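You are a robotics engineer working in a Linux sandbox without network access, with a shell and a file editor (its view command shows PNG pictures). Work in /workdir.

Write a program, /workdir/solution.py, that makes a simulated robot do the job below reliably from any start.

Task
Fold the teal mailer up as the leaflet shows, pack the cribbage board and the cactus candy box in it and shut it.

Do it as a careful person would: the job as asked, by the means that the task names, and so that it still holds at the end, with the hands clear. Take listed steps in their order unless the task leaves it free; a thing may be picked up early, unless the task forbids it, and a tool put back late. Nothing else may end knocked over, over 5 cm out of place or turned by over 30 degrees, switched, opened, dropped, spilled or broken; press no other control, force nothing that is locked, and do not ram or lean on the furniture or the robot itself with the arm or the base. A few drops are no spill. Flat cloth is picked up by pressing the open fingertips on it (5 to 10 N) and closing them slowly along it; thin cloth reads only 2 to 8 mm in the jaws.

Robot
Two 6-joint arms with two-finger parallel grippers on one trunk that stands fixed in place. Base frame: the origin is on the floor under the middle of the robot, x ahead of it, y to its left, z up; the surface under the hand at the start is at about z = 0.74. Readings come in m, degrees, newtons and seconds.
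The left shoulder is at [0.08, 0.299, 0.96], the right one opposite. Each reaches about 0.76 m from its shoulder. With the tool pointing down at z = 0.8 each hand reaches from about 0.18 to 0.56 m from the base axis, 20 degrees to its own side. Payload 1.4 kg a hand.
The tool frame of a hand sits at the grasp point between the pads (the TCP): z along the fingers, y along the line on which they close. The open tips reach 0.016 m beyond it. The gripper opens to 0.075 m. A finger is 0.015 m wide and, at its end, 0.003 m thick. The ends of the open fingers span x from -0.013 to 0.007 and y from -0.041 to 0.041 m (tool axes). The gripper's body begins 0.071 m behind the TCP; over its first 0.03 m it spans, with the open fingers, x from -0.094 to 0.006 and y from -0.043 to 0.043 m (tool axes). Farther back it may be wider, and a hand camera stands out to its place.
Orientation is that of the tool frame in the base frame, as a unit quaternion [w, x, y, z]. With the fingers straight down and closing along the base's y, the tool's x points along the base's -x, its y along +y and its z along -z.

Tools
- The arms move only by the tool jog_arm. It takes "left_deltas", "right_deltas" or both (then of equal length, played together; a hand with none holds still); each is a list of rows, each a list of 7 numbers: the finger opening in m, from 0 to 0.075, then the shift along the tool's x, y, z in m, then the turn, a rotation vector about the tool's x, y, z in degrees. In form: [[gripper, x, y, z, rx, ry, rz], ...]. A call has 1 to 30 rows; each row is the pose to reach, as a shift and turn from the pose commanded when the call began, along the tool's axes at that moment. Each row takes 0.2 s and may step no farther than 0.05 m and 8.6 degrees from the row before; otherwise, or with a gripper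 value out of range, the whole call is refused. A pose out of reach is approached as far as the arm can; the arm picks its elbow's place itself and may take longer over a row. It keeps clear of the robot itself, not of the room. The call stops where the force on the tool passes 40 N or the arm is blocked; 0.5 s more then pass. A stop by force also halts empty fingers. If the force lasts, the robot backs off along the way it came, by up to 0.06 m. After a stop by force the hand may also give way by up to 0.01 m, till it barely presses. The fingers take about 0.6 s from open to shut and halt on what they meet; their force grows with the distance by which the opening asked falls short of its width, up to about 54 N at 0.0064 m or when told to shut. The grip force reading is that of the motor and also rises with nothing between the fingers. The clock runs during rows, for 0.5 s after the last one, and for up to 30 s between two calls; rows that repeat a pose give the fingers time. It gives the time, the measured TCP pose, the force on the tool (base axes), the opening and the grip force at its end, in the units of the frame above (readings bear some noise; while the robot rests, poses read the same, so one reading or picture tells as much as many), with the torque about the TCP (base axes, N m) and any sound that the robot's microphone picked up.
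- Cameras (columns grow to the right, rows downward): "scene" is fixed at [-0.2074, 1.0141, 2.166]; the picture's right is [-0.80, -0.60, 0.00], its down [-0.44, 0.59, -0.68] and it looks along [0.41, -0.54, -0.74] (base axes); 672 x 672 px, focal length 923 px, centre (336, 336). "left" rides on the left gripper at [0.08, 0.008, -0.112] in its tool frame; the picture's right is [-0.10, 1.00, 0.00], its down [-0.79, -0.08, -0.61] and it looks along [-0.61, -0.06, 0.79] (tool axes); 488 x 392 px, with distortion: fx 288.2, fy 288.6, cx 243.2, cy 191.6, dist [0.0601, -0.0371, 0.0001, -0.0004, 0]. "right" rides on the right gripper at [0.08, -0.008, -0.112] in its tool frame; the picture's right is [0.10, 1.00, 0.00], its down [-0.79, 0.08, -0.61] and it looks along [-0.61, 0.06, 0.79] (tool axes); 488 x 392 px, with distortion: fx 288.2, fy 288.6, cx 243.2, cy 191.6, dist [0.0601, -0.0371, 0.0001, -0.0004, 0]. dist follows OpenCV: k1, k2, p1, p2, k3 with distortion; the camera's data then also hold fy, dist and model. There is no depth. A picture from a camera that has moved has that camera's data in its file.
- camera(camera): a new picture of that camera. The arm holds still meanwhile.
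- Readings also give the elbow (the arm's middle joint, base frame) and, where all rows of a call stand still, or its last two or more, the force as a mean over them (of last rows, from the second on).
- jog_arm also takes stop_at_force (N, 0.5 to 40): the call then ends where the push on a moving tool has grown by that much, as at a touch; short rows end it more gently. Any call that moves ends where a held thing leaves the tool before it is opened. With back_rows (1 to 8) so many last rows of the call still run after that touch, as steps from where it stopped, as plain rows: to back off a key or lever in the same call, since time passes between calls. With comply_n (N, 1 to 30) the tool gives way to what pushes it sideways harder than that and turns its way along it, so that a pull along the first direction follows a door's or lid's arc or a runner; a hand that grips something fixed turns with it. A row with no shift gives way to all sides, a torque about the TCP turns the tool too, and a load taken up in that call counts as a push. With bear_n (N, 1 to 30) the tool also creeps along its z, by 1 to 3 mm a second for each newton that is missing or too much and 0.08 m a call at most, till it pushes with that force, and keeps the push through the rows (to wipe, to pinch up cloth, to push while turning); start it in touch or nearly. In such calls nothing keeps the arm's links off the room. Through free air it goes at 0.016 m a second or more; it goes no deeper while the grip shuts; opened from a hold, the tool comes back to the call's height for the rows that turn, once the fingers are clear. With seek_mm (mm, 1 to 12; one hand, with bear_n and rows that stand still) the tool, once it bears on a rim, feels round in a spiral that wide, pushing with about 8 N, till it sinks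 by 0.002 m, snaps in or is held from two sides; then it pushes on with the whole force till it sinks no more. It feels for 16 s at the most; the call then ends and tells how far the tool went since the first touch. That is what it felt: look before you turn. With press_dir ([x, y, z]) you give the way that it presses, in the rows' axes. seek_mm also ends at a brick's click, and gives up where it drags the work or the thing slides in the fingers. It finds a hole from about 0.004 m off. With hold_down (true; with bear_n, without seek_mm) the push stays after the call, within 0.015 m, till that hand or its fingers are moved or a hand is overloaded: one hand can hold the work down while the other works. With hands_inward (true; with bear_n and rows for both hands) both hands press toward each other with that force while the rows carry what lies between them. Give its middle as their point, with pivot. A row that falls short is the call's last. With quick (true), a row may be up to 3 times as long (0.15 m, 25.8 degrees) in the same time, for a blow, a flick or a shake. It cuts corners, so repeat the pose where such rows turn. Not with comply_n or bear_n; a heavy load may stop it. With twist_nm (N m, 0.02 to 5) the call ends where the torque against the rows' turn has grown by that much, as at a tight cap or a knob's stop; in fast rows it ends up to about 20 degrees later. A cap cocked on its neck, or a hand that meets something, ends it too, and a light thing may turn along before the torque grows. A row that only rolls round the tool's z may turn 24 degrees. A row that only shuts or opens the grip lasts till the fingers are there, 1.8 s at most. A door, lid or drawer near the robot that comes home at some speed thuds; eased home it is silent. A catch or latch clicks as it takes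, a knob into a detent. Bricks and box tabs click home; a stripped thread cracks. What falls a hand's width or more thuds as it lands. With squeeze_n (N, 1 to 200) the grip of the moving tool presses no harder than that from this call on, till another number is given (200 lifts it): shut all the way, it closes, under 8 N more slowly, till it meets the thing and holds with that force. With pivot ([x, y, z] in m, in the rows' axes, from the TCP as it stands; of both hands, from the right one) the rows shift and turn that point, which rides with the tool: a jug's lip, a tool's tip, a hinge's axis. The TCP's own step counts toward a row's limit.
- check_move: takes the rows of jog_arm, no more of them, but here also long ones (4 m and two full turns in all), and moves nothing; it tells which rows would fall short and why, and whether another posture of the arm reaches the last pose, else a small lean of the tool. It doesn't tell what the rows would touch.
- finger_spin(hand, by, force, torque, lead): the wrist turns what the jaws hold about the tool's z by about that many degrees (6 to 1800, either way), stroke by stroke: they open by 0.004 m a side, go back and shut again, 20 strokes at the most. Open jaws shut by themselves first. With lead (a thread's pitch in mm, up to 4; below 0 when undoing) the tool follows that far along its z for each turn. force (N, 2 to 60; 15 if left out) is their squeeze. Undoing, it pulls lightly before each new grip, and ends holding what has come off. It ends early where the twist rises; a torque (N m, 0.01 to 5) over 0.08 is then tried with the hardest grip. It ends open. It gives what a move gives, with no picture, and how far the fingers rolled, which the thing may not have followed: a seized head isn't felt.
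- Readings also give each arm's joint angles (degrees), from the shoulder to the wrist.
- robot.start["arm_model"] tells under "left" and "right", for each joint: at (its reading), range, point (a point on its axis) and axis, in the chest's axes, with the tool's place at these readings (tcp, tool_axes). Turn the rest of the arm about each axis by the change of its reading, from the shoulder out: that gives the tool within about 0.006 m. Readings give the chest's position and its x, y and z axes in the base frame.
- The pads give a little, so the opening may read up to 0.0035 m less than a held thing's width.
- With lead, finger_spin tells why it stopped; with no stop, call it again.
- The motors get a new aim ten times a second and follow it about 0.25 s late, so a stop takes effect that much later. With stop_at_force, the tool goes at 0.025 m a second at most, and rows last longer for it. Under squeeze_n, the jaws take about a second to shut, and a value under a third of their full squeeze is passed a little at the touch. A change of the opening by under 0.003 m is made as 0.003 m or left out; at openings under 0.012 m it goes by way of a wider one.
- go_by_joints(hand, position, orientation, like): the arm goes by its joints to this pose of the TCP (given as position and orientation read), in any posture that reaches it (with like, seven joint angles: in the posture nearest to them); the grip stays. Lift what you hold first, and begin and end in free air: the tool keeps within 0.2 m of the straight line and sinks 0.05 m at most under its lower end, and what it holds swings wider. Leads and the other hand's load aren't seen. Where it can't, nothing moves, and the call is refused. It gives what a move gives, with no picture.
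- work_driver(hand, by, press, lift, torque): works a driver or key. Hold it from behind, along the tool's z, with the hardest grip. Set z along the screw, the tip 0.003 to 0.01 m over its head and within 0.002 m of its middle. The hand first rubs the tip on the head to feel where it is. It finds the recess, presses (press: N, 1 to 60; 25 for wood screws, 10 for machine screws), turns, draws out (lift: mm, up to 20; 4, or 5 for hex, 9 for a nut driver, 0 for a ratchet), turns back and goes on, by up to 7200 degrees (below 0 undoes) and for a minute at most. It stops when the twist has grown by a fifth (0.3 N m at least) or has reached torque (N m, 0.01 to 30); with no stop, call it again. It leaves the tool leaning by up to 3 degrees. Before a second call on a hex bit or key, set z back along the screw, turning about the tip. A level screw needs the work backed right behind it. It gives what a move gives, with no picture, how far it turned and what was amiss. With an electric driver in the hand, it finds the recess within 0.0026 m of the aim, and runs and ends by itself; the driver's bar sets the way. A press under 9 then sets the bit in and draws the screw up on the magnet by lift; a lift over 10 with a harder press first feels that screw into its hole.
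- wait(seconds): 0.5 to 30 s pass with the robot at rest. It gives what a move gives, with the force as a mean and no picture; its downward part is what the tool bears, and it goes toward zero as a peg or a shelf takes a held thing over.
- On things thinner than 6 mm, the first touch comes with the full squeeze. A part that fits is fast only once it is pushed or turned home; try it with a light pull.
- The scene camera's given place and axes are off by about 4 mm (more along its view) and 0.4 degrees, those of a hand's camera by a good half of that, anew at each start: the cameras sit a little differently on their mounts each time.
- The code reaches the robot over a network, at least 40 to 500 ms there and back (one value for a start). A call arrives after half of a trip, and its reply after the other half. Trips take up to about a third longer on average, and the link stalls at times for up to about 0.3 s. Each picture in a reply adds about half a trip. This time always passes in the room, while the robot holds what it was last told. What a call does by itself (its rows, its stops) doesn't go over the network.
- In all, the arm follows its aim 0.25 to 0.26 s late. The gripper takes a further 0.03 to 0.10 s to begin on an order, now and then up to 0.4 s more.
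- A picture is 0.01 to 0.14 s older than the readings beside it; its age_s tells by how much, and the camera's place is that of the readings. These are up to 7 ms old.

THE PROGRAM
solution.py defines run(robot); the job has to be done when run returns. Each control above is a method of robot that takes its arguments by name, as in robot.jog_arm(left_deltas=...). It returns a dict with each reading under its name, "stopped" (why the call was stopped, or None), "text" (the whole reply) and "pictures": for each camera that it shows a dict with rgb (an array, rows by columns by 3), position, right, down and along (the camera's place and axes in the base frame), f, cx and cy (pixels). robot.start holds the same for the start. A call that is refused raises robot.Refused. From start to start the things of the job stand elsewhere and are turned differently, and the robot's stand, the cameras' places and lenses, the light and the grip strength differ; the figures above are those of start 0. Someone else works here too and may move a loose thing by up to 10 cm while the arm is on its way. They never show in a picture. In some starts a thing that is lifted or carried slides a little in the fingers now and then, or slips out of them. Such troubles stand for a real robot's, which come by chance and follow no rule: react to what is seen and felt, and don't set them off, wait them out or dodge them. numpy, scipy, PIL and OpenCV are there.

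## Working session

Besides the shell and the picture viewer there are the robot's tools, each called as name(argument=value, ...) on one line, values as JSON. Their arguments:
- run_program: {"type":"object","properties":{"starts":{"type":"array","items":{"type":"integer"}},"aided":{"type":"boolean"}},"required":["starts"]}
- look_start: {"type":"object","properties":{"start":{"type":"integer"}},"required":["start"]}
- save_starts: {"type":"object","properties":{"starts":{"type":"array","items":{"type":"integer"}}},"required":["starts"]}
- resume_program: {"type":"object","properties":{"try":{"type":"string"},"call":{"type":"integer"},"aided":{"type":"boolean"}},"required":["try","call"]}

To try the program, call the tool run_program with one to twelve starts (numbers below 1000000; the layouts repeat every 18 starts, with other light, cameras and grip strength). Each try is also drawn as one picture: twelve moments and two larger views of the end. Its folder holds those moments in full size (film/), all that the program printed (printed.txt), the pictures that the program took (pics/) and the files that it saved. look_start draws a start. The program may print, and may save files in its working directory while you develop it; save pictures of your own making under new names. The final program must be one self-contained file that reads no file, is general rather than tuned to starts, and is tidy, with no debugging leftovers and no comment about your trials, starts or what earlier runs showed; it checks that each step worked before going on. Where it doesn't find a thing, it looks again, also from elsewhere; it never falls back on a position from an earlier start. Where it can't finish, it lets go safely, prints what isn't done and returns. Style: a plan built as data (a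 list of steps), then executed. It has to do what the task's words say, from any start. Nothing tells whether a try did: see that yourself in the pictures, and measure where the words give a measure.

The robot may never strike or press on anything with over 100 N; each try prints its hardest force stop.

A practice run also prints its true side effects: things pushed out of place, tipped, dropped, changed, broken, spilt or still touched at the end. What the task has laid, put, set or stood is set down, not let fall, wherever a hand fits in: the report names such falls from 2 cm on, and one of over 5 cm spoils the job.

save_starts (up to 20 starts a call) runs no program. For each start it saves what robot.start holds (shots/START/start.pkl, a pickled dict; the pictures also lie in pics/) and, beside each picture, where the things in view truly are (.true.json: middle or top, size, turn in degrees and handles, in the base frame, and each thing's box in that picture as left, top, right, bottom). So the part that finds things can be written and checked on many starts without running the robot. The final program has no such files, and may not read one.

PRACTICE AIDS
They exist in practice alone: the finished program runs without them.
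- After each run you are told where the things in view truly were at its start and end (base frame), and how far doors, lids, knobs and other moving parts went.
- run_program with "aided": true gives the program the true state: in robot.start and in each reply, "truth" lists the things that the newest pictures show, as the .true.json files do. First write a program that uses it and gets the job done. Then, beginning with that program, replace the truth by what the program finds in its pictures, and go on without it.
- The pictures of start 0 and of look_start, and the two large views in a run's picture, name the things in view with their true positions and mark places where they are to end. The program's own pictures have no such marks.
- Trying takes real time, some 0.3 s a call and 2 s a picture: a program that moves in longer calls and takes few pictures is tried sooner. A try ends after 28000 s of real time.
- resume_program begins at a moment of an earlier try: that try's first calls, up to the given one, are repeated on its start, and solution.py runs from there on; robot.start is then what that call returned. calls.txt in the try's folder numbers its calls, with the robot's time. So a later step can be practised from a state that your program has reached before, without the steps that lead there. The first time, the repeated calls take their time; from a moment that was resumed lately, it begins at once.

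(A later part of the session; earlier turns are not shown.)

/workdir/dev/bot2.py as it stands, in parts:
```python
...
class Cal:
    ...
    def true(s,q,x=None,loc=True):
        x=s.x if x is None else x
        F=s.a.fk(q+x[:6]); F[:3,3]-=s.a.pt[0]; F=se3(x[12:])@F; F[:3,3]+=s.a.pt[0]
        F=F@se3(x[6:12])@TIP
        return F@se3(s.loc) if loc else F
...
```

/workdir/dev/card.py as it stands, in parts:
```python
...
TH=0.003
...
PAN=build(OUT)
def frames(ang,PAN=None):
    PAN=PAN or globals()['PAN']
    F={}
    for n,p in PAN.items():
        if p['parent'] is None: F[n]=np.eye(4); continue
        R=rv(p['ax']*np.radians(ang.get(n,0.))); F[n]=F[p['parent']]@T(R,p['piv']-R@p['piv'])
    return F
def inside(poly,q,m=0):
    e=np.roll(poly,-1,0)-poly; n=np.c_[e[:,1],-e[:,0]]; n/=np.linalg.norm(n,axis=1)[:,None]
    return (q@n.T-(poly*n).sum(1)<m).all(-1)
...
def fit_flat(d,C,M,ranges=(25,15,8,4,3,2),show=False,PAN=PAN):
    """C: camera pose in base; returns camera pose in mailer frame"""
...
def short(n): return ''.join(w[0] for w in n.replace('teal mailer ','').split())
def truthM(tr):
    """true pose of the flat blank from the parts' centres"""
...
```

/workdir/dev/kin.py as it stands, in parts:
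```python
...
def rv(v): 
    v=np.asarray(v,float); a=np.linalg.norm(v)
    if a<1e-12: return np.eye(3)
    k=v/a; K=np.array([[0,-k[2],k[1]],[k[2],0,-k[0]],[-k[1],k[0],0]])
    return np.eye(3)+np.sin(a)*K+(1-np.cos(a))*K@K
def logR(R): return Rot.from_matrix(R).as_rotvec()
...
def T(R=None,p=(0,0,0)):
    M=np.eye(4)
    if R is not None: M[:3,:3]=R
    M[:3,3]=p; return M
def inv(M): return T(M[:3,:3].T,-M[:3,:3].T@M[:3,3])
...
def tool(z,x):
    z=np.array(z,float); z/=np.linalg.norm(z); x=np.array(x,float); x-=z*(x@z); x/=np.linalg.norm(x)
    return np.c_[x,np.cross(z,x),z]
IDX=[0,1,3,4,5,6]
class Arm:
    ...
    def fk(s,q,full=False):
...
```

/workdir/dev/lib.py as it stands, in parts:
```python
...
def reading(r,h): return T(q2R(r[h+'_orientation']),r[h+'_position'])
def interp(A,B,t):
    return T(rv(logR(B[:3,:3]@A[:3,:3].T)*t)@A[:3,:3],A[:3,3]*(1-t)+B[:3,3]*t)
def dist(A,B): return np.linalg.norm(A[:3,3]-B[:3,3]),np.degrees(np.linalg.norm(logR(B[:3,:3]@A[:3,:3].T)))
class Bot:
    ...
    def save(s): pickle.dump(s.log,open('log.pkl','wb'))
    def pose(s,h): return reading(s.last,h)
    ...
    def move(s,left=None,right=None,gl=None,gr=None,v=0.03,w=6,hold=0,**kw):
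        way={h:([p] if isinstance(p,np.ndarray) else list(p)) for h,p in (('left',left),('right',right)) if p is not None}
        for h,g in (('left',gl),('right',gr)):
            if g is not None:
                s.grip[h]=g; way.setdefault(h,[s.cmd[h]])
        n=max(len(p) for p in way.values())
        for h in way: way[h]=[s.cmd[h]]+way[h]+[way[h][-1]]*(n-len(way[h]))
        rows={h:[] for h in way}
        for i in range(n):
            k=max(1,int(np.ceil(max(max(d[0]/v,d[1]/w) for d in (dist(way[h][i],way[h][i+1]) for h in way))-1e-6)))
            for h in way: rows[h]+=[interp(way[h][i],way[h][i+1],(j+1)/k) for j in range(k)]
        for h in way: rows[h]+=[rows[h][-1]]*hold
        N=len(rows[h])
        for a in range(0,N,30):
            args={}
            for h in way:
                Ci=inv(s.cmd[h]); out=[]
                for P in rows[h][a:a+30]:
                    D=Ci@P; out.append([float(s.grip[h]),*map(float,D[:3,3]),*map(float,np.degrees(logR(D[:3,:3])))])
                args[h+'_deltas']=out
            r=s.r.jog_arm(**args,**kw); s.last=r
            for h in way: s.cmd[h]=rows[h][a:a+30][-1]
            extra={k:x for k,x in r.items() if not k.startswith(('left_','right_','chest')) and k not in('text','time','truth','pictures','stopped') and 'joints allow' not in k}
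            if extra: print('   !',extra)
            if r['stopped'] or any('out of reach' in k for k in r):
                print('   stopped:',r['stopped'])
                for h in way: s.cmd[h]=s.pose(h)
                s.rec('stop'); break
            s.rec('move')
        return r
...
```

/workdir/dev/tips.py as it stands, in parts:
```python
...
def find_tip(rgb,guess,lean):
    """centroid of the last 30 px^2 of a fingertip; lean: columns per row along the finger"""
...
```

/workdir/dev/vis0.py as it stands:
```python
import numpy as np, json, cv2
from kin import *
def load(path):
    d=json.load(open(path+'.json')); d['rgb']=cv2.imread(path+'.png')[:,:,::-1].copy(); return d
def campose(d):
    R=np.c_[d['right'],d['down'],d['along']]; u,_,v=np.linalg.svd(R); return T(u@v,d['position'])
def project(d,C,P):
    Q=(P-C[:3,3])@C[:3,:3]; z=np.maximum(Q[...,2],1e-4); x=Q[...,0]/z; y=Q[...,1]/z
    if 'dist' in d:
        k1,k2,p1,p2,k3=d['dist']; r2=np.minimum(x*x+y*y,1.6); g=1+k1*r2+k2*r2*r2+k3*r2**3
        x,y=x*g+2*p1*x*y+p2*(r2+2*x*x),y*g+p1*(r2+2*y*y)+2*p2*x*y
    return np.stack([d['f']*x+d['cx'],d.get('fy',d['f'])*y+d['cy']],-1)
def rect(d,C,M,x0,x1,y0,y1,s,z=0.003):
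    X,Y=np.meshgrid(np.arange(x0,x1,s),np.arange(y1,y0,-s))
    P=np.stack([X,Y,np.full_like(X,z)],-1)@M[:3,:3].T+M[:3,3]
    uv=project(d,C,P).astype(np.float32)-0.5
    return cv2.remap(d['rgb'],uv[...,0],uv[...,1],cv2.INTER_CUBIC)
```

View /workdir/pics/m.png

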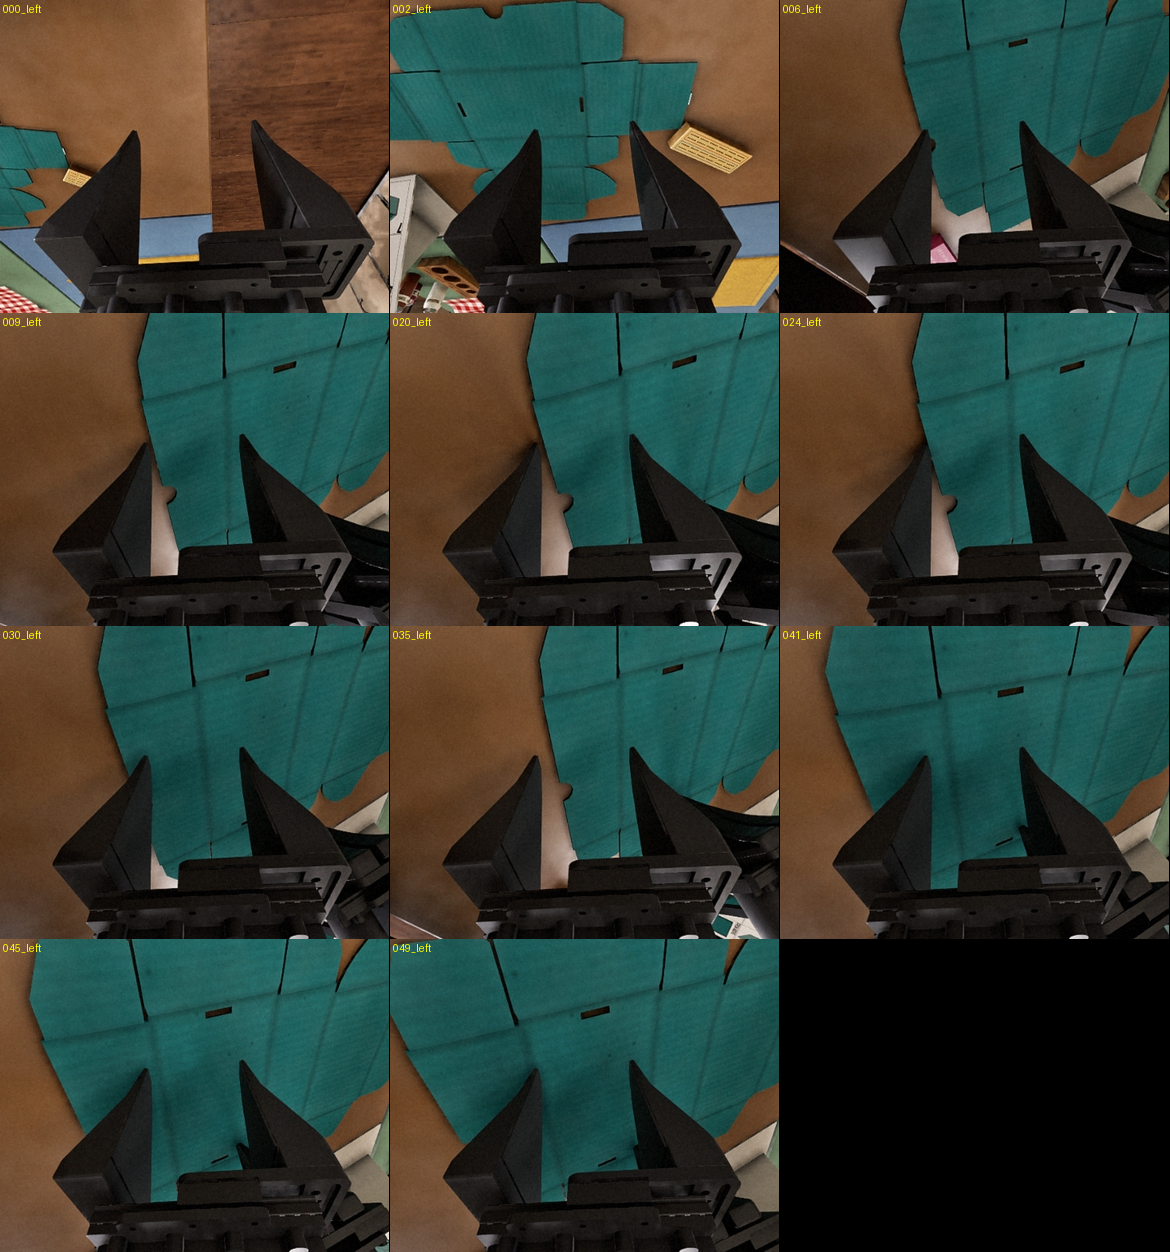

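```bash
cd /workdir/dev; cat > /tmp/a.py <<'E'
import sys; sys.path.insert(0,'/workdir/dev')
from bot2 import *
from vis0 import rect
log=pickle.load(open('/workdir/runs/006_start14/log.pkl','rb'))
st=pickle.load(open('/workdir/shots/14/start.pkl','rb'))
import glob
tr=json.load(open(glob.glob('/workdir/shots/14/pics/*scene.true.json')[0]))
M=truthM(tr if isinstance(tr,list) else tr['things'])
acc=[];
for l in log:
    if l['kind']!='cam' or l['cam']=='scene': continue
    d=l['pic']; X,i=fit_flat(d,campose(d),M)
    if i['n']<170 or i['rms']>.25: continue
    im=rect(d,X,np.eye(4),-.235,.235,-.125,.285,.0004).astype(np.float32)
    # valid mask: exclude gripper
    m=np.ones(d['rgb'].shape,np.uint8)*255; m[290:]=0
    cv2.fillPoly(m,[np.array([[175,140],[30,290],[185,330]]),np.array([[310,140],[475,290],[310,330]])],(0,0,0))
    mk=rect(dict(d,rgb=m),X,np.eye(4),-.235,.235,-.125,.285,.0004)[...,0]>250
    im[~mk]=np.nan; acc.append(im)
print(len(acc))
A=np.nanmedian(np.array(acc),0); A=np.nan_to_num(A)
np.save('/tmp/A.npy',A)
B=np.clip(A*1.6,0,255).astype(np.uint8)
cv2.imwrite('/workdir/pics/a.png',B[:,:,::-1])
E
python3 /tmp/a.py
```

```text
24
```

View /workdir/pics/a.png

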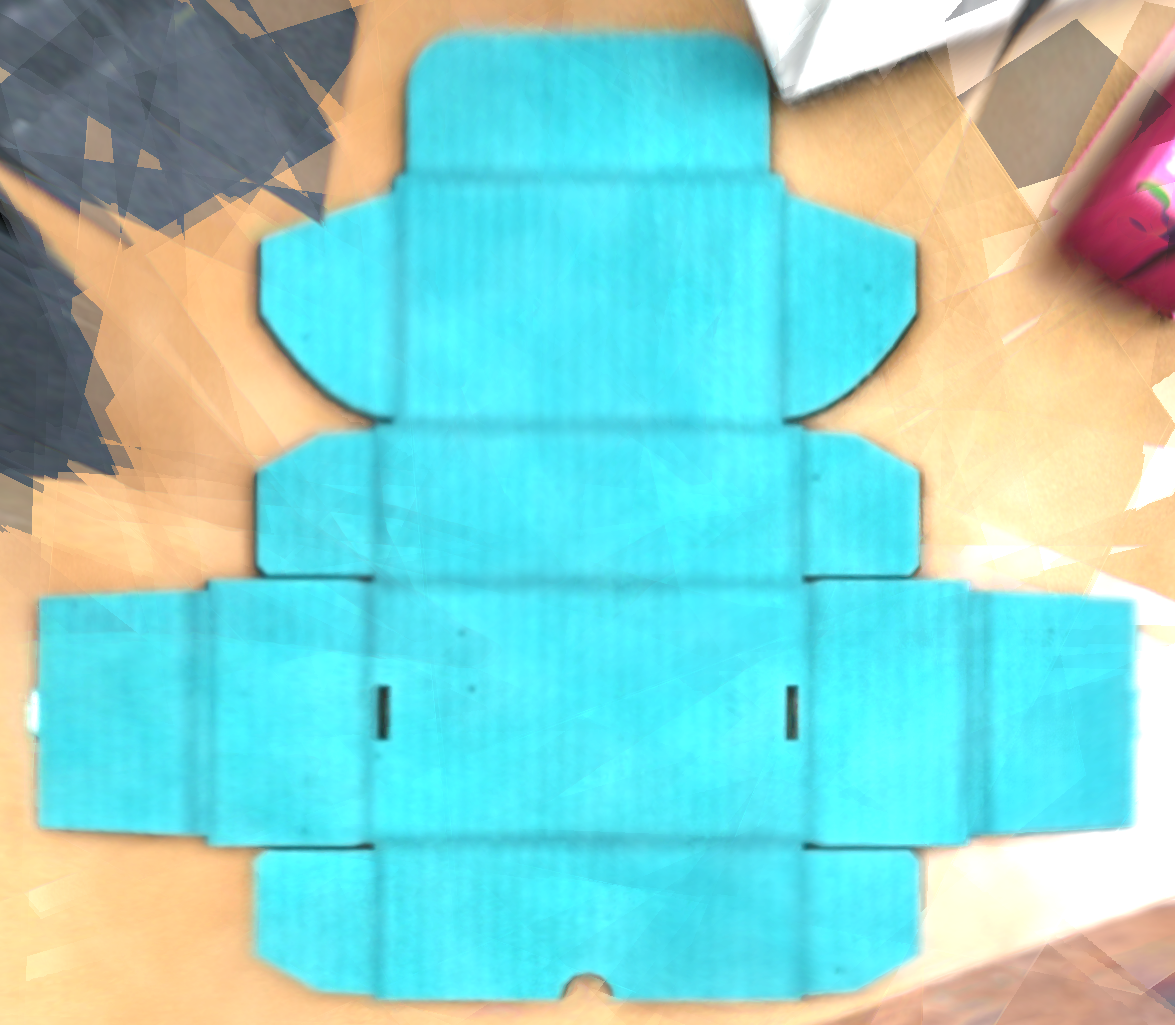

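```bash
cd /workdir/dev; cat > est.py <<'E'
import numpy as np, cv2
from scipy.ndimage import map_coordinates
from kin import *
from vis0 import campose, project
from card import PAN, frames, inside, TH
from tips import find_tip
H=('left','right'); TIP=T(None,[0,0,.016]); rad=np.radians
NAMES=list(PAN); HINGES=NAMES[1:]
ANC=np.zeros((len(NAMES),len(HINGES)),bool)
for _i,_n in enumerate(NAMES):
    while _n!='base': ANC[_i,HINGES.index(_n)]=True; _n=PAN[_n]['parent']
def se3(v): return T(rv(v[3:]),v[:3])
def dlog(A,B):
    D=inv(A)@B; return np.r_[D[:3,3],logR(D[:3,:3])]
def cut_edges(step=.004):
    out=[]
    def run(i,a,b,test=True):
        a=np.array(a);b=np.array(b); L=np.linalg.norm(b-a); t=(b-a)/L; nn=np.array([t[1],-t[0]]); N=max(1,round(L/step))
        for j in range(N):
            q=a+t*L*(j+.5)/N; n=NAMES[i]
            if test:
                if any(inside(o['poly'],q+nn*.0012) for o in PAN.values()): continue
                if n=='fw' and abs(q[0])<.012: continue
                if n[1:]=='iw' and abs(q[1])<.011: continue
            out.append([i,*q,*nn])
    for i,n in enumerate(NAMES):
        poly=PAN[n]['poly']
        for a,b in zip(poly,np.roll(poly,-1,0)): run(i,a,b)
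    for s in(1,-1):
        c=np.array([(79.2,-11),(79.2,11),(84,11),(84,-11)])[::s]*[s,1]/1000
        for a,b in zip(c,np.roll(c,-1,0)): run(0,a,b,False)
    arc=[(.01*np.cos(a),-.1146+.01*np.sin(a)) for a in rad(np.linspace(160,20,7))]
    for a,b in zip(arc,arc[1:]): run(1,a,b,False)
    o=np.array(out); return o[:,0].astype(int),o[:,1:3],o[:,3:5]
E_OWN,E_P,E_N=cut_edges()
TIP_PIX={'left':((166,162),(322,149)),'right':((166,149),(322,162))}
def rays(d,uv):
    K=np.array([[d['f'],0,d['cx']],[0,d.get('fy',d['f']),d['cy']],[0,0,1]])
    q=cv2.undistortPoints(np.array(uv,float).reshape(-1,1,2),K,np.array(d.get('dist',np.zeros(5)),float)).reshape(-1,2)
    return np.c_[q,np.ones(len(q))]
class World:
    BOX=slice(48,54); ANG=slice(54,70); SC=slice(70,76)
    LOC=np.r_[[.001]*3,rad([.2]*3)]
    def __init__(s,arms):
        s.arm=arms; s.x=np.zeros(76)
        a=np.r_[rad([1.5,2,2,3,3,3]),[.003]*3,rad([.4,.4,1]),[.012]*3,rad([.3,.7,.3]),s.LOC]
        s.P=np.diag(np.r_[a,a,.005,.005,.002,rad([.1,.1,1]),rad([.2]*16),[.003,.003,.006],rad([.3]*3)]**2)
        s.qlast={h:None for h in H}; s.shift={h:[] for h in H}
    def sl(s,h): k=24*H.index(h); return slice(k,k+24)
    def tip(s,h,q,x=None):
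        c=(s.x if x is None else x)[s.sl(h)]; a=s.arm[h]
        F=a.fk(q+c[:6]); F[:3,3]-=a.pt[0]; F=se3(c[12:18])@F; F[:3,3]+=a.pt[0]
        return F@se3(c[6:12]+c[18:])@TIP
    def ik(s,h,G,q):
        a=s.arm[h]
        for i in range(3): q,e=a.ik(a.fk(q)@inv(s.tip(h,q))@G,q)
        return q,e
    def box(s,x=None):
        b=(s.x if x is None else x)[s.BOX]; return T(rv([0,0,b[5]])@rv([b[3],b[4],0]),b[:3])
    def angles(s,x=None): return dict(zip(HINGES,np.degrees((s.x if x is None else x)[s.ANG])))
    def reset(s,i,val,sd):
        s.P[i,:]=0; s.P[:,i]=0; s.P[i,i]=sd**2; s.x[i]=val
    def set_angle(s,n,a,sd): s.reset(54+HINGES.index(n),rad(a),rad(sd))
    def loosen(s,mm,deg,tilt=0):
        for i,v in((48,mm/1e3),(49,mm/1e3),(53,rad(deg))): s.P[i,i]+=v*v
    def moved(s,h,q):
        if s.qlast[h] is not None:
            r=.98*np.exp(-np.linalg.norm(q-s.qlast[h])/rad(60)); k=s.sl(h).start; i=slice(k+18,k+24)
            s.x[i]*=r; s.P[i,:]*=r; s.P[:,i]*=r; s.P[i,i]+=np.diag(s.LOC**2*(1-r*r))
        s.qlast[h]=q
    def see_tips(s,h,d,mount):
        uv=[find_tip(d['rgb'],g,0) for g in TIP_PIX[h]]
        if any(u is None for u in uv): return
        r=rays(d,uv)@mount[:3,:3].T; r/=r[:,2:]; k=.0775/np.linalg.norm(r[0]-r[1])
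        s.shift[h].append(np.array([.0063,.0007,.0126-.016])-(mount[:3,3]+k*r.mean(0)))
    def mount(s,h,m):
        m=m.copy()
        if s.shift[h]: m[:3,3]+=np.median(s.shift[h],0)
        return m
    def camera(s,c,q,m,x):
        return m@se3(x[s.SC]) if c=='scene' else s.tip(c,q,x)@m
    def camera_jac(s,c,q,m,x):
        C=s.camera(c,q,m,x); J=np.zeros((6,len(x))); sl=s.SC if c=='scene' else s.sl(c)
        for i in range(sl.start,sl.stop):
            y=x.copy(); y[i]+=1e-5; D=inv(C)@s.camera(c,q,m,y); J[:,i]=np.r_[D[:3,3],D[2,1],D[0,2],D[1,0]]/1e-5
        return C,J
    def edges(s,d,C,Jc,x):
        B=s.box(x); Fd=frames(s.angles(x)); F=np.array([B@Fd[n] for n in NAMES])
        cam=np.einsum('kji,kj->ki',F[:,:3,:3],C[:3,3]-F[:,:3,3])
        R=F[E_OWN,:3,:3]; z=np.where(cam[E_OWN,2]>TH/2,TH,0)
        P=np.einsum('kij,kj->ki',R,np.c_[E_P,z])+F[E_OWN,:3,3]; N=np.einsum('kij,kj->ki',R[:,:,:2],E_N); Tg=np.cross(R[:,:,2],N)
        view=P-C[:3,3]; ok=(view@C[:3,2]>.03)&(np.abs((view*R[:,:,2]).sum(1))>.2*np.linalg.norm(view,axis=1))
        for k,n in enumerate(NAMES):
            L=(P+N*.0003-F[k,:3,3])@F[k,:3,:3]
            for zz in(0,TH):
                t=(zz-cam[k,2])/(L[:,2]-cam[k,2]+1e-12); hit=cam[k,:2]+t[:,None]*(L[:,:2]-cam[k,:2])
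                ok&=~((t>0)&((1-t)*np.linalg.norm(view,axis=1)>.002)&(E_OWN!=k)&inside(PAN[n]['poly'],hit,.001))
        uv=project(d,C,P); G=np.stack([(project(d,C,P+v)-uv)/1e-5 for v in np.eye(3)*1e-5],-1)
        tg=np.einsum('kij,kj->ki',G,Tg); n=np.c_[tg[:,1],-tg[:,0]]; n/=np.linalg.norm(n,axis=1)[:,None]+1e-12
        g=np.einsum('ki,kij->kj',n,G); sg=np.sign((g*N).sum(1))[:,None]; n*=sg; g*=sg
        J=-np.c_[g@C[:3,:3],np.cross(view,g)@C[:3,:3]]@Jc
        J[:,48:51]=g; m=np.cross(P-B[:3,3],g); J[:,51:53]=m@rv([0,0,x[53]])[:,:2]; J[:,53]=m[:,2]
        for j,nm in enumerate(HINGES):
            f=F[j+1]; ax=f[:3,:3]@PAN[nm]['ax']; pv=f[:3,:3]@PAN[nm]['piv']+f[:3,3]
            J[:,54+j]=ANC[E_OWN,j]*(np.cross(P-pv,g)@ax)
        h,w=d['rgb'].shape[:2]; ok&=(uv>3).all(1)&(uv[:,0]<w-3)&(uv[:,1]<h-3)
        return uv,n,J,ok
    def fit(s,c,d,q,m,draw=None):
        f=d['rgb'].astype(np.float32); te=np.maximum((f[...,1]+f[...,2])/2-f[...,0],0); rel=te/(f.max(2)+10); val=f.max(2)
        x=s.x.copy(); Pi=np.linalg.inv(s.P); sd=None
        for cap in(30,20,12,7,4,2.5,2):
            C,Jc=s.camera_jac(c,q,m,x); uv,n,J,ok=s.edges(d,C,Jc,x); uv,n,J=uv[ok],n[ok],J[ok]
            if len(uv)<5: return dict(n=0,of=0,rms=0)
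            sd=np.sqrt(((J@s.P)*J).sum(1)); rg=np.clip(3*sd,2,cap); R=np.ceil(rg.max())+1
            t=np.arange(-R-3,R+3.1,.5); S=uv[:,None]+n[:,None]*t[None,:,None]-.5
            smp=lambda im:map_coordinates(im,[S[...,1],S[...,0]],order=1,cval=np.nan)
            g=smp(te); r=smp(rel); t=t[6:-6]
            sc=np.nan_to_num((g[:,4:-8]-g[:,8:-4])/(np.maximum(g[:,:-12],g[:,2:-10])+10))*(r[:,1:-11]>.2)
            pk=np.zeros_like(sc,bool); pk[:,1:-1]=(sc[:,1:-1]>=sc[:,:-2])&(sc[:,1:-1]>sc[:,2:])
            cand=pk&(sc>.22)&(np.abs(t)<=rg[:,None]+.5)
            j=np.where(cand,np.minimum(sc,.6)-.25*(t/rg[:,None])**2+1,0).argmax(1); i=np.arange(len(j)); good=cand[i,j]
            j=np.clip(j,1,len(t)-2); a,b,e=sc[i,j-1],sc[i,j],sc[i,j+1]
            off=t[j]+.5*np.clip(.5*(a-e)/np.minimum(a-2*b+e,-1e-6),-1,1)+.3
            Jg,og=J[good],off[good]; dx=np.zeros(len(x))
            for k in(1,.6,.35,.25):
                res=og-Jg@dx; W=1/(1+(res/np.maximum(k*rg[good],.6))**2)**2/np.maximum(1.,rg[good]/3)**2
                A=Pi+Jg.T@(Jg*W[:,None]); dx=np.linalg.solve(A,Jg.T@(W*og)+Pi@(s.x-x))
            x=x+dx
        res=og-Jg@dx; inl=np.abs(res)<1
        info=dict(n=int(inl.sum()),of=len(uv),rms=float(np.sqrt(np.median(res**2))) if len(res) else 0,chi=float((x-s.x)@Pi@(x-s.x)))
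        if draw is not None:
            im=cv2.resize(d['rgb'],None,fx=2,fy=2,interpolation=cv2.INTER_CUBIC); gi=np.zeros(len(uv),bool); gi[np.nonzero(good)[0][inl]]=1
            for p,k in zip(uv,gi): cv2.circle(im,(int(p[0]*2),int(p[1]*2)),1,(255,255,0) if k else (255,0,0),-1)
            cv2.imwrite(draw,im[:,:,::-1])
        if info['n']>=15: s.x=x; s.P=np.linalg.inv(A); s.P=(s.P+s.P.T)/2
        return info
E
cat > /tmp/b.py <<'E'
import sys; sys.path.insert(0,'/workdir/dev')
from est import *; from lib import *; from card import truthM
import glob,time
log=pickle.load(open('/workdir/runs/006_start14/log.pkl','rb'))
st=pickle.load(open('/workdir/shots/0/start.pkl','rb'))
tr=json.load(open(glob.glob('/workdir/shots/14/pics/*scene.true.json')[0]))
M=truthM(tr if isinstance(tr,list) else tr['things'])
arms={h:Arm(st,h) for h in H}; w=World(arms); w.x[48:51]=M[:3,3]; w.x[53]=np.arctan2(M[1,0],M[0,0])
for k,l in enumerate(log):
    if l['kind']!='cam' or l['cam']=='scene': continue
    h=l['cam']; d=l['pic']; G=reading(l['r'],h); q=arms[h].ik(G,rad(np.array(l['r'][h+'_joint angles'])[IDX]))[0]
    m=inv(G@TIP)@campose(d)
    if l['r'][h+'_finger_gap']>.074 and len(w.shift[h])<1: w.see_tips(h,d,m)
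    w.moved(h,q); A=inv(w.box())@w.tip(h,q); t=time.time()
    i=w.fit(h,d,q,w.mount(h,m),draw=f'/tmp/f{k}.png'); B=inv(w.box())@w.tip(h,q)
    print(k,h[0],i['n'],i['of'],round(i['rms'],2),round(i.get('chi',0)),((B-A)[:3,3]*1e3).round(1),(B[:3,3]*1e3).round(),round(time.time()-t,2))
print(w.shift,w.angles())
E
python3 /tmp/b.py
```

```text
2 l 239 411 0.21 4 [-1.4 -3.8 -2.3] [-91.  82.  62.] 0.13
4 l 335 446 0.17 8 [ 2.7 -3.  -0.7] [-103.   43.   75.] 0.11
6 l 280 387 0.16 16 [-5.7 -5.2 -3.2] [-30. -47. 144.] 0.11
8 l 209 253 0.19 16 [1.5 4.7 2.7] [-157.   39.  123.] 0.1
19 l 196 259 0.2 3 [-0.5 -0.5  0.4] [-158.   35.  114.] 0.1
21 l 282 350 0.19 17 [1.2 1.8 5.2] [-89. -55. 135.] 0.11
23 l 215 314 0.19 18 [-2.   4.9  1.4] [ -6.   8. 115.] 0.11
25 l 328 418 0.17 7 [1.5 2.1 0.9] [-92. -30. 171.] 0.1
27 l 245 297 0.18 10 [-2.3  2.3  0.2] [-25.  54. 145.] 0.1
38 l 247 304 0.19 2 [-0.3  0.3 -0.4] [-23.  50. 133.] 0.11
40 l 199 232 0.18 10 [1.  1.3 1.7] [-27. -59. 174.] 0.1
42 l 209 247 0.14 7 [1.1 0.2 0.7] [-39. -75. 142.] 0.1
44 l 212 307 0.17 5 [-0.8  1.3 -0.1] [-36.  26. 164.] 0.1
46 l 247 321 0.15 2 [ 0.1  1.  -0.6] [-151.   -8.  129.] 0.1
57 l 249 323 0.16 2 [-0.5  0.1 -0.1] [-150.  -11.  128.] 0.1
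59 l 348 537 0.17 14 [-1.3  2.5 -0.1] [-139.  -63.  169.] 0.12
61 l 230 338 0.18 1 [-0.2 -0.4  0.2] [-117.  -44.  101.] 0.1
63 l 229 266 0.17 2 [-1.5  0.5  0.1] [-21.  27.  96.] 0.1
65 l 231 289 0.2 3 [ 1.7 -0.2  0.5] [-161.  -37.   71.] 0.1
76 l 230 289 0.23 0 [-0.2 -0.1  0.1] [-163.  -40.   74.] 0.1
78 l 361 522 0.21 4 [-0.7  1.2  0.1] [-119.  -56.   95.] 0.12
80 l 282 432 0.16 2 [0.1 0.4 0.6] [-12. -45.  78.] 0.1
82 l 393 471 0.19 5 [ 1.2  0.3 -0.1] [-165.   48.  168.] 0.11
84 l 324 527 0.17 5 [-0.2 -1.4  1. ] [-166.  -15.   76.] 0.11
95 l 320 525 0.17 2 [0.2 0.4 0.1] [-163.  -15.   79.] 0.11
97 l 183 279 0.22 2 [0.  0.5 0.8] [-30. -13.  67.] 0.1
99 l 242 301 0.16 2 [ 0.9  0.3 -0.3] [-102.   35.  121.] 0.1
103 l 256 422 0.16 6 [ 2.3 -0.7  0.4] [-108.   -3.   16.] 0.11
108 l 242 374 0.16 4 [0.2 0.1 0.7] [-108.   -4.    3.] 0.1
111 l 242 373 0.21 5 [-0.5 -0.3 -0.1] [-108.   -4.    2.] 0.11
113 l 242 373 0.16 0 [-0.   0.  -0.1] [-108.   -4.    3.] 0.11
116 l 240 373 0.15 5 [ 0.2  0.  -0.6] [-108.  -10.    3.] 0.1
121 r 283 325 0.18 6 [ 15.5   4.1 -14.8] [ 50.  94. 149.] 0.1
123 r 16 441 0.86 6 [ 1.8  1.9 -4.7] [87. 14. 11.] 0.1
125 r 69 398 0.41 18 [-10.5   6.    4.7] [137.  14.  64.] 0.12
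127 r 398 494 0.2 94 [-12.    1.5  13.1] [177. -19. 168.] 0.11
138 r 395 495 0.19 24 [0.6 1.2 0. ] [179. -23. 168.] 0.11
140 r 4 347 0.16 0 [0. 0. 0.] [84. 52. 27.] 0.1
142 r 288 369 0.18 71 [-3.7  6.9  6.5] [ 38. -22. 111.] 0.11
144 r 331 415 0.21 52 [-6.1  3.5  4.4] [154.  52. 131.] 0.11
146 r 226 272 0.18 45 [-5.1  0.6  8.9] [ 21.  95. 119.] 0.1
157 r 205 272 0.17 3 [ 0.2 -0.7 -0.3] [ 24.  89. 103.] 0.1
159 r 298 376 0.15 11 [-1.8  0.5  0.4] [ 17. -27. 144.] 0.1
161 r 229 334 0.16 18 [-4.1  0.5  0.9] [ 23. -31.  50.] 0.1
163 r 356 447 0.18 32 [-2.1 -2.8  5.2] [164.  65. 148.] 0.11
165 r 173 303 0.19 33 [-4.   3.6  3.3] [30.  1. 47.] 0.1
176 r 152 310 0.22 3 [ 0.3 -0.2 -0.3] [36. -6. 33.] 0.1
178 r 211 291 0.21 10 [-0.  -2.3  1.2] [ 57. -46. 148.] 0.1
180 r 176 256 0.21 10 [-0.2  1.4  2.1] [ 40.   7. 109.] 0.1
182 r 246 328 0.2 3 [ 1.1 -1.5 -0.2] [149. -55.  38.] 0.11
184 r 171 243 0.18 9 [-0.4  0.8  2.8] [30.  6. 88.] 0.1
195 r 169 250 0.19 8 [ 0.3 -0.5 -0.4] [32.  0. 78.] 0.1
197 r 73 287 0.31 25 [-2.9  3.8  2.8] [169.  29.  48.] 0.1
199 r 267 430 0.16 3 [-1.1  1.4  0. ] [117.  38.  24.] 0.11
201 r 151 209 0.21 28 [-2.8  4.7  1.6] [125.  40.  57.] 0.1
203 r 338 407 0.16 7 [0.3 1.9 1. ] [ 60.  31. 123.] 0.11
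214 r 334 415 0.15 3 [-0.1 -0.3 -0.3] [ 63.  26. 113.] 0.1
216 r 259 338 0.15 7 [-1.2  1.6 -0. ] [173.   7. 167.] 0.1
218 r 272 340 0.17 3 [ 0.8 -0.4  0.6] [113. -17.  96.] 0.11
222 r 254 413 0.18 18 [-2.7 -0.4  1. ] [115.  10.  11.] 0.11
227 r 246 412 0.2 21 [ 0.1 -0.   1.4] [115.  10.   6.] 0.1
230 r 241 414 0.2 21 [-0.   0.3  1.1] [115.  10.   6.] 0.1
232 r 241 414 0.18 7 [-0.   0.1 -0.6] [115.  10.   6.] 0.1
235 r 243 414 0.27 52 [ 0.3 -0.2 -1.7] [115.  10.   6.] 0.11
{'left': [], 'right': []} {'fw': np.float64(0.02669373084250776), 'bw': np.float64(-0.11823686283859024), 'l': np.float64(0.0663215564517621), 'tf': np.float64(0.12612781126542788), 'rfe': np.float64(0.06183730556241843), 'rbe': np.float64(0.0006252209692085974), 'row': np.float64(0.009293832915882224), 'rwt': np.float64(-0.014253631822544332), 'riw': np.float64(-0.003933688218487623), 'rlw': np.float64(-0.08603567073769754), 'lfe': np.float64(-0.02120685963052441), 'lbe': np.float64(-0.05471307061672915), 'low': np.float64(-0.030253910134277036), 'lwt': np.float64(0.025968803275328488), 'liw': np.float64(0.017590374148207764), 'llw': np.float64(-0.03523227056336118)}
```

```bash
cd /workdir/dev; python3 - <<'E'
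s=open('est.py').read()
a=s.index("    def fit(s,c,d,q,m,draw=None):")
s=s[:a]+'''    def fit(s,c,d,q,m,draw=None):
        f=d['rgb'].astype(np.float32); te=np.maximum((f[...,1]+f[...,2])/2-f[...,0],0); rel=te/(f.max(2)+10)
        x=s.x.copy(); Pi=np.linalg.inv(s.P); Lp=np.linalg.cholesky(s.P); rng=np.random.default_rng(0); none=dict(n=0,of=0,rms=0,chi=0,ok=False)
        for cap in(45,25,10,4,2.5,2):
            C,Jc=s.camera_jac(c,q,m,x); uv,n,J,ok=s.edges(d,C,Jc,x); uv,n,J=uv[ok],n[ok],J[ok]
            if len(uv)<10: return none
            Jw=J@Lp; sd=np.linalg.norm(Jw,axis=1)
            if cap>10 and 3*sd.max()<cap/2: continue
            rg=np.clip(3.5*sd,2,cap); R=np.ceil(rg.max())+1
            t=np.arange(-R-3,R+3.1,.5); S=uv[:,None]+n[:,None]*t[None,:,None]-.5
            smp=lambda im:map_coordinates(im,[S[...,1],S[...,0]],order=1,cval=np.nan)
            g=smp(te); r=smp(rel); t=t[6:-6]
            sc=np.nan_to_num((g[:,4:-8]-g[:,8:-4])/(np.maximum(g[:,:-12],g[:,2:-10])+10))*(r[:,1:-11]>.2)
            pk=np.zeros_like(sc,bool); pk[:,1:-1]=(sc[:,1:-1]>=sc[:,:-2])&(sc[:,1:-1]>sc[:,2:])
            cand=pk&(sc>.22)&(np.abs(t)<=rg[:,None]+.5)
            j=np.argsort(-sc*cand,1)[:,:3]; i=np.arange(len(j))[:,None]; have=cand[i,j]
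            j=np.clip(j,1,len(t)-2); a,b,e=sc[i,j-1],sc[i,j],sc[i,j+1]
            off=np.where(have,t[j]+.5*np.clip(.5*(a-e)/np.minimum(a-2*b+e,-1e-6),-1,1)+.3,1e3)
            if have[:,0].sum()<10: return none
            dx=np.zeros(len(x)); tol=max(cap/15,.8)
            if cap>=10: dx=s.x-x+Lp@consensus(Jw,off-(J@(s.x-x))[:,None],tol,rng)
            for k in(2,1.4,1):
                res=off-(J@dx)[:,None]; pick=np.abs(res).argmin(1); res=res[i[:,0],pick]; W=1/(1+(res/(k*tol))**2)**2/max(1,tol)**2*(np.abs(res)<20)
                A=Pi+J.T@(J*W[:,None]); dx=np.linalg.solve(A,J.T@(W*off[i[:,0],pick])+Pi@(s.x-x))
            x=x+dx
        inl=np.abs(res)<1
        info=dict(n=int(inl.sum()),of=len(uv),rms=float(np.sqrt(np.median(res[inl]**2))) if inl.any() else 0,chi=float((x-s.x)@Pi@(x-s.x)))
        info['ok']=info['n']>=max(20,.25*len(uv))
        if draw is not None:
            im=cv2.resize(d['rgb'],None,fx=2,fy=2,interpolation=cv2.INTER_CUBIC)
            for p,k in zip(uv,inl): cv2.circle(im,(int(p[0]*2),int(p[1]*2)),1,(255,255,0) if k else (255,0,0),-1)
            cv2.imwrite(draw,im[:,:,::-1])
        if info['ok']: s.x=x; s.P=np.linalg.inv(A); s.P=(s.P+s.P.T)/2
        return info
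def consensus(J,off,tol,rng,N=300):
    """the unit-normal unknowns that put most edge points on one of their candidate offsets"""
    U,S,V=np.linalg.svd(J,full_matrices=False); k=int(np.clip((S>2*tol).sum(),1,16)); B=U[:,:k]*S[:k]
    z=np.zeros((N,k)); P=np.tile(np.eye(k),(N,1,1)); idx=np.nonzero(off[:,0]<500)[0]; a=np.arange(N)
    for step in range(2*k+8):
        i=rng.choice(idx,N); Pb=np.einsum('nij,nj->ni',P,B[i]); var=(Pb*B[i]).sum(1)+tol**2
        r=off[i]-(z*B[i]).sum(1)[:,None]; j=(r**2/var[:,None]/2-rng.gumbel(size=r.shape)).argmin(1); r=r[a,j]
        K=Pb/var[:,None]*(r*r<9*var)[:,None]; z+=K*r[:,None]; P-=K[:,:,None]*Pb[:,None,:]
    res=np.abs(off[idx][None]-(z@B[idx].T)[:,:,None]).min(2)
    return V[:k].T@z[(np.exp(-(res/tol)**2/2).sum(1)-.7*(z*z).sum(1)).argmax()]
'''
open('est.py','w').write(s)
E
python3 /tmp/b.py | cut -c1-150 | awk 'NR<8 || NR>31'
```

```text
2 l 242 411 0.2 4 [-1.4 -3.8 -2.3] [-91.  82.  62.] 0.14
4 l 333 446 0.16 9 [ 2.7 -3.  -0.7] [-103.   43.   75.] 0.11
6 l 281 387 0.16 16 [-5.8 -5.2 -3.2] [-30. -47. 144.] 0.12
8 l 211 253 0.17 17 [1.6 4.6 2.9] [-157.   39.  123.] 0.1
19 l 198 259 0.18 4 [-0.6 -0.5  0.5] [-158.   35.  114.] 0.09
21 l 283 350 0.18 16 [1.1 1.8 5.1] [-89. -55. 135.] 0.1
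23 l 215 314 0.18 19 [-2.   4.9  1.4] [ -6.   8. 114.] 0.09
116 l 240 373 0.14 5 [ 0.2  0.  -0.6] [-108.  -10.    3.] 0.09
121 r 283 325 0.17 6 [ 15.5   4.  -14.8] [ 50.  94. 149.] 0.12
123 r 21 431 0.33 2 [0. 0. 0.] [85. 12. 16.] 0.12
125 r 202 402 0.17 41 [-14.6   9.3   4.9] [131.  12.  66.] 0.12
127 r 400 494 0.18 42 [-3.9 -6.2 -2.3] [176. -20. 168.] 0.12
138 r 394 495 0.17 21 [0.8 1.2 0. ] [179. -23. 168.] 0.1
140 r 246 339 0.2 50 [-3.8  7.   5.6] [74. 61. 36.] 0.1
142 r 292 369 0.18 5 [1.  0.7 0.1] [ 37. -22. 112.] 0.09
144 r 335 415 0.21 24 [-3.4 -0.3  3.4] [154.  52. 132.] 0.1
146 r 230 272 0.14 5 [-1.4  1.6  2.1] [ 21.  93. 119.] 0.09
157 r 205 272 0.16 9 [ 0.3 -0.5 -0.8] [ 25.  87. 103.] 0.09
159 r 301 376 0.15 17 [-3.9  1.1 -0.2] [ 16. -27. 144.] 0.1
161 r 233 333 0.16 7 [ 0.9 -1.4  0.6] [ 23. -31.  50.] 0.09
163 r 356 447 0.15 17 [-1.1 -2.5  3.7] [165.  65. 148.] 0.1
165 r 177 302 0.19 12 [-1.6  2.7  0.9] [30.  1. 47.] 0.09
176 r 155 310 0.21 7 [ 0.7 -0.5 -0.5] [36. -6. 33.] 0.09
178 r 215 291 0.18 7 [-0.1 -1.8  0.7] [ 57. -47. 148.] 0.09
180 r 179 256 0.17 6 [-0.5  1.9  0.6] [ 40.   6. 109.] 0.09
182 r 247 328 0.19 14 [ 4.  -2.9  1.4] [148. -56.  38.] 0.1
184 r 172 243 0.17 3 [0.1 1.1 1. ] [30.  5. 88.] 0.09
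195 r 171 250 0.19 11 [ 0.3 -0.5 -0.6] [32. -0. 78.] 0.09
197 r 147 264 0.19 18 [-2.8  2.9  0.7] [166.  32.  46.] 0.09
199 r 267 430 0.16 4 [1.4 0.4 1.2] [117.  38.  24.] 0.1
201 r 151 209 0.18 11 [-1.   1.9  1.4] [125.  40.  57.] 0.09
203 r 338 407 0.15 4 [0.5 1.7 0.3] [ 60.  31. 123.] 0.1
214 r 337 415 0.15 3 [ 0.  -0.4 -0.4] [ 63.  26. 113.] 0.1
216 r 259 338 0.14 5 [-0.8  0.7  0. ] [172.   7. 167.] 0.09
218 r 273 340 0.14 3 [ 1.5 -0.1  0.8] [113. -17.  96.] 0.1
222 r 255 413 0.17 13 [-1.7 -0.9  1. ] [115.  10.  11.] 0.1
227 r 248 412 0.19 23 [ 0.3 -0.1  1.5] [115.  10.   6.] 0.1
230 r 241 414 0.19 21 [0.  0.3 1.1] [115.  10.   6.] 0.1
232 r 242 414 0.17 8 [ 0.   0.1 -0.7] [115.  10.   6.] 0.1
235 r 245 414 0.22 55 [ 0.3 -0.2 -1.7] [115.  10.   6.] 0.1
{'left': [], 'right': []} {'fw': np.float64(0.039002276516111885), 'bw': np.float64(-0.11943944528815438), 'l': np.float64(0.06667214484152979), 'tf':
```

```bash
cd /workdir/dev; cat > bot3.py <<'E'
from lib import *
from est import *
from card import truthM, short
import warnings, os, glob; warnings.simplefilter('ignore')
KJ=np.array([80,80,80,5,5,5.]); DB=np.radians([.2,.6,.6,.5,.5,.4])
def fmt(v,k=1): return '['+' '.join(f'{a:.{k}f}' for a in v)+']'
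class Bot3(Bot):
    def __init__(s,robot):
        super().__init__(robot); s.w=World(s.arm); w=s.w
        M=truthM(robot.start['truth']); w.x[48:51]=M[:3,3]; w.x[53]=np.arctan2(M[1,0],M[0,0]); s.M0=M
        s.qd={h:s.qr(h) for h in H}; s.des={h:s.tip(h) for h in H}; s.dirn={h:np.zeros(6) for h in H}; s.F={h:np.zeros(3) for h in H}
        s.ang={}; s.npic=0; s.seen={}
        for h in H: w.see_tips(h,robot.start['pictures'][h],inv(s.pose(h)@TIP)@campose(robot.start['pictures'][h]))
    def ckpt(s,name):
        d={k:v for k,v in s.__dict__.items() if k not in('r','log','last')}; d['last']={k:v for k,v in s.last.items() if k!='pictures'}
        os.makedirs('/workdir/ck',exist_ok=True); pickle.dump(d,open(f"/workdir/ck/{name}.pkl",'wb')); print('ckpt',name,'t',s.last['time'])
    @classmethod
    def load(c,robot,name):
        s=c.__new__(c); s.__dict__.update(pickle.load(open(f"/workdir/ck/{name}.pkl",'rb'))); s.r=robot; s.log=[]
        print('resume',name,s.last['time'],robot.start.get('time')); return s
    @property
    def M(s): return s.w.box()
    def qr(s,h): return s.arm[h].ik(s.pose(h),s.q(h))[0]
    def tip(s,h): return s.w.tip(h,s.qr(h))
    def P(s,p,z,x,off=(0,0,0)): return s.M@T(tool(z,x),np.array(p,float)/1000)@T(None,-np.array(off,float)/1000)
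    def note(s,tr):
        for t in tr:
            if 'now' in t: s.ang[short(t['name'])]=t['now']
            s.seen[t['name']]=t
    def look(s,h,cheat=True,quiet=False):
        d=s.cam(h); s.note(s.truth.values()); s.truth={}; w=s.w
        if cheat:
            for n,a in s.ang.items():
                if abs(a)>.7 or abs(w.angles()[n])>.7: w.set_angle(n,a,1)
        s.npic+=1; s.log[-1]['ang']=dict(s.ang); s.log[-1]['w']=(w.x.copy(),w.P.copy())
        if h=='scene': return w.fit(h,d,None,campose(d),draw=f'fit{s.npic:03d}.png')
        m=inv(s.pose(h)@TIP)@campose(d); q=s.qr(h)
        if s.last[h+'_finger_gap']>.0745 and len(w.shift[h])<4: w.see_tips(h,d,m)
        w.moved(h,q); A=inv(s.M)@s.tip(h); i=w.fit(h,d,q,w.mount(h,m),draw=f'fit{s.npic:03d}.png'); B=inv(s.M)@s.tip(h)
        if not quiet or not i['ok']: print(f"  look{s.npic} {h[0]} {i['n']}/{i['of']} chi{i['chi']:.0f}",fmt((B-A)[:3,3]*1000),'' if i['ok'] else 'BAD')
        for k in H: s.des[k]=w.tip(k,s.qd[k])
        return i
    def go(s,left=None,right=None,gl=None,gr=None,Fl=None,Fr=None,v=.03,w=6,hold=1,ff=1.,**kw):
        way={h:([p] if isinstance(p,np.ndarray) else list(p)) for h,p in (('left',left),('right',right)) if p is not None}
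        Fn={}
        for h,F in(('left',Fl),('right',Fr)):
            if F is not None: way.setdefault(h,[s.des[h]]); Fn[h]=np.array(F,float).reshape(-1,3)@s.M[:3,:3].T
        if not way: return s.move(gl=gl,gr=gr,hold=hold)
        n=max(len(p) for p in way.values()); Fw={}
        for h in way:
            way[h]=[s.des[h]]+way[h]+[way[h][-1]]*(n-len(way[h])); f=list(Fn.get(h,[s.F[h]])); Fw[h]=[s.F[h]]+f+[f[-1]]*(n-len(f))
        rows={h:[] for h in way}
        for i in range(n):
            k=max(1,int(np.ceil(max(max(d[0]/v,d[1]/w,np.linalg.norm(Fw[h][i+1]-Fw[h][i])/2.5) for h in way for d in [dist(way[h][i],way[h][i+1])])-1e-6)))
            for h in way: rows[h]+=[(interp(way[h][i],way[h][i+1],(j+1)/k),Fw[h][i]+(Fw[h][i+1]-Fw[h][i])*(j+1)/k) for j in range(k)]
        out={}
        for h in way:
            q=s.qd[h]; o=[]; bad=0
            for G,F in rows[h]:
                qn,e=s.w.ik(h,G,q); dq=qn-q; q=qn; bad=max(bad,e)
                s.dirn[h]=np.clip(s.dirn[h]+dq/np.radians(.15),-1,1)
                Mq,J,_=s.arm[h].fk(q,True); Jt=J[:3]+np.cross(J[3:].T,Mq[:3,2]*.016).T
                o.append(s.arm[h].fk(q+ff*DB*s.dirn[h]+Jt.T@F/KJ))
            if bad>1e-3: print('   IK fails',h,round(bad,3),np.degrees(q).round())
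            s.qd[h]=q; s.des[h]=G; s.F[h]=F; out[h]=o
        r=s.move(**out,gl=gl,gr=gr,v=.048,w=8.4,hold=hold,**kw); s.note(r.get('truth',[]))
        if s.log[-1]['kind']=='stop':
            for h in way: s.qd[h]=s.qr(h); s.des[h]=s.tip(h); s.F[h]=np.zeros(3)
        return r
    def show(s,tag,hs=H,off=(0,0,0)):
        Mi=inv(s.M); o=tag; off=np.r_[np.array(off)/1000,1]
        for h in hs:
            p=(Mi@s.tip(h)@off)[:3]*1000; d=(Mi@s.des[h]@off)[:3]*1000
            o+=f" |{h[0]}{fmt(p)} e{fmt(p-d)} F{fmt(Mi[:3,:3]@s.last[h+'_wrist_force'])}"
        T_={short(t['name']):t for t in s.last.get('truth',[])}
        m=T_.get('tm')
        if m:
            d=(inv(s.M0)@[*m['centre'],1])[:3]*1000; y=(m['yaw']-np.degrees(np.arctan2(s.M0[1,0],s.M0[0,0]))+270)%360-180 if 0 else (m['yaw']-np.degrees(np.arctan2(s.M0[1,0],s.M0[0,0]))+180)%360-180
            if np.abs(d[:2]).max()>1.5 or abs(y)>1 or m['tilt']: o+=f" |M{fmt(d,0)} {y:.0f} t{m['tilt']}"
        o+=' '+' '.join(f"{n}={t['now']:.0f}" for n,t in sorted(T_.items()) if abs(t.get('now',0))>.7)
        print(o)
E
sed -i "s/and 'joints allow' not in k}/and 'joints allow' not in k and 'stops so far' not in k}/" lib.py
cat > ../solution.py <<'E'
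import sys; sys.path.insert(0,'/workdir/dev')
from bot3 import *
def run(robot):
    b=Bot3(robot); P=b.P
    zr=(-.8,0,-1);xr=(1,0,0)
    zl=(0,.2,-1);xl=(-1,0,0); g=.06
    s=np.sign(tool(zl,xl)[2,1]); off=(0,-s*g*500,0)
    L=lambda y,z:P((-55,y,z),zl,xl,off)
    b.go(left=P((-100,-60,150),(0,0,-1),(0,-1,0)),right=P((100,-60,150),(0,0,-1),(0,-1,0))); b.look('left'); b.look('right')
    b.go(left=L(-118,80),right=P((65,20,80),zr,xr),gl=g,gr=0); b.look('left'); b.look('right')
    b.go(left=L(-119,15),right=P((65,20,15),zr,xr)); b.look('left'); b.look('right')
    b.go(right=P((65,20,5),zr,xr)); b.go(Fr=(-4,0,-12),hold=2); b.show('hold',['right'])
    for z in (5,2,0.5):
        b.go(left=L(-118,z),hold=2); b.show('z%d'%z,['left'],off)
    b.look('left'); b.go(left=L(-118,.5),hold=2); b.show('z',['left'],off); b.ckpt('a')
    b.go(left=L(-114.6,.5),Fl=(0,4,0),v=.004,hold=2); b.show('push',['left'],off)
    b.look('left')
    for a in (3,6,10,15,20,30,40,50,60):
        c,s_=np.cos(rad(a)),np.sin(rad(a))
        b.go(left=L(-51.5-63*c,.5+63*s_*(1 if a<35 else .9)),Fl=np.array([0,c,-s_*.5])*4+np.array([0,s_,c])*.7); b.show('a%d'%a,['left'],off)
        if a in(15,40): b.look('left')
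    for y,z in ((-70,40),(-55,40),(-100,40),(-35,35),(-100,35),(-20,25),(-90,25),(-10,12),(-80,25)):
        b.go(left=L(y,z),Fl=(0,1 if y>-75 else 0,0),v=.01,hold=2); b.show('y%d z%d'%(y,z),['left'],off)
        if y in(-55,-20): b.look('left')
    b.last=b.r.wait(seconds=10); b.show('end'); b.cam('scene'); b.save()
E
rm -rf /workdir/ck
```

```text
(no output)
```

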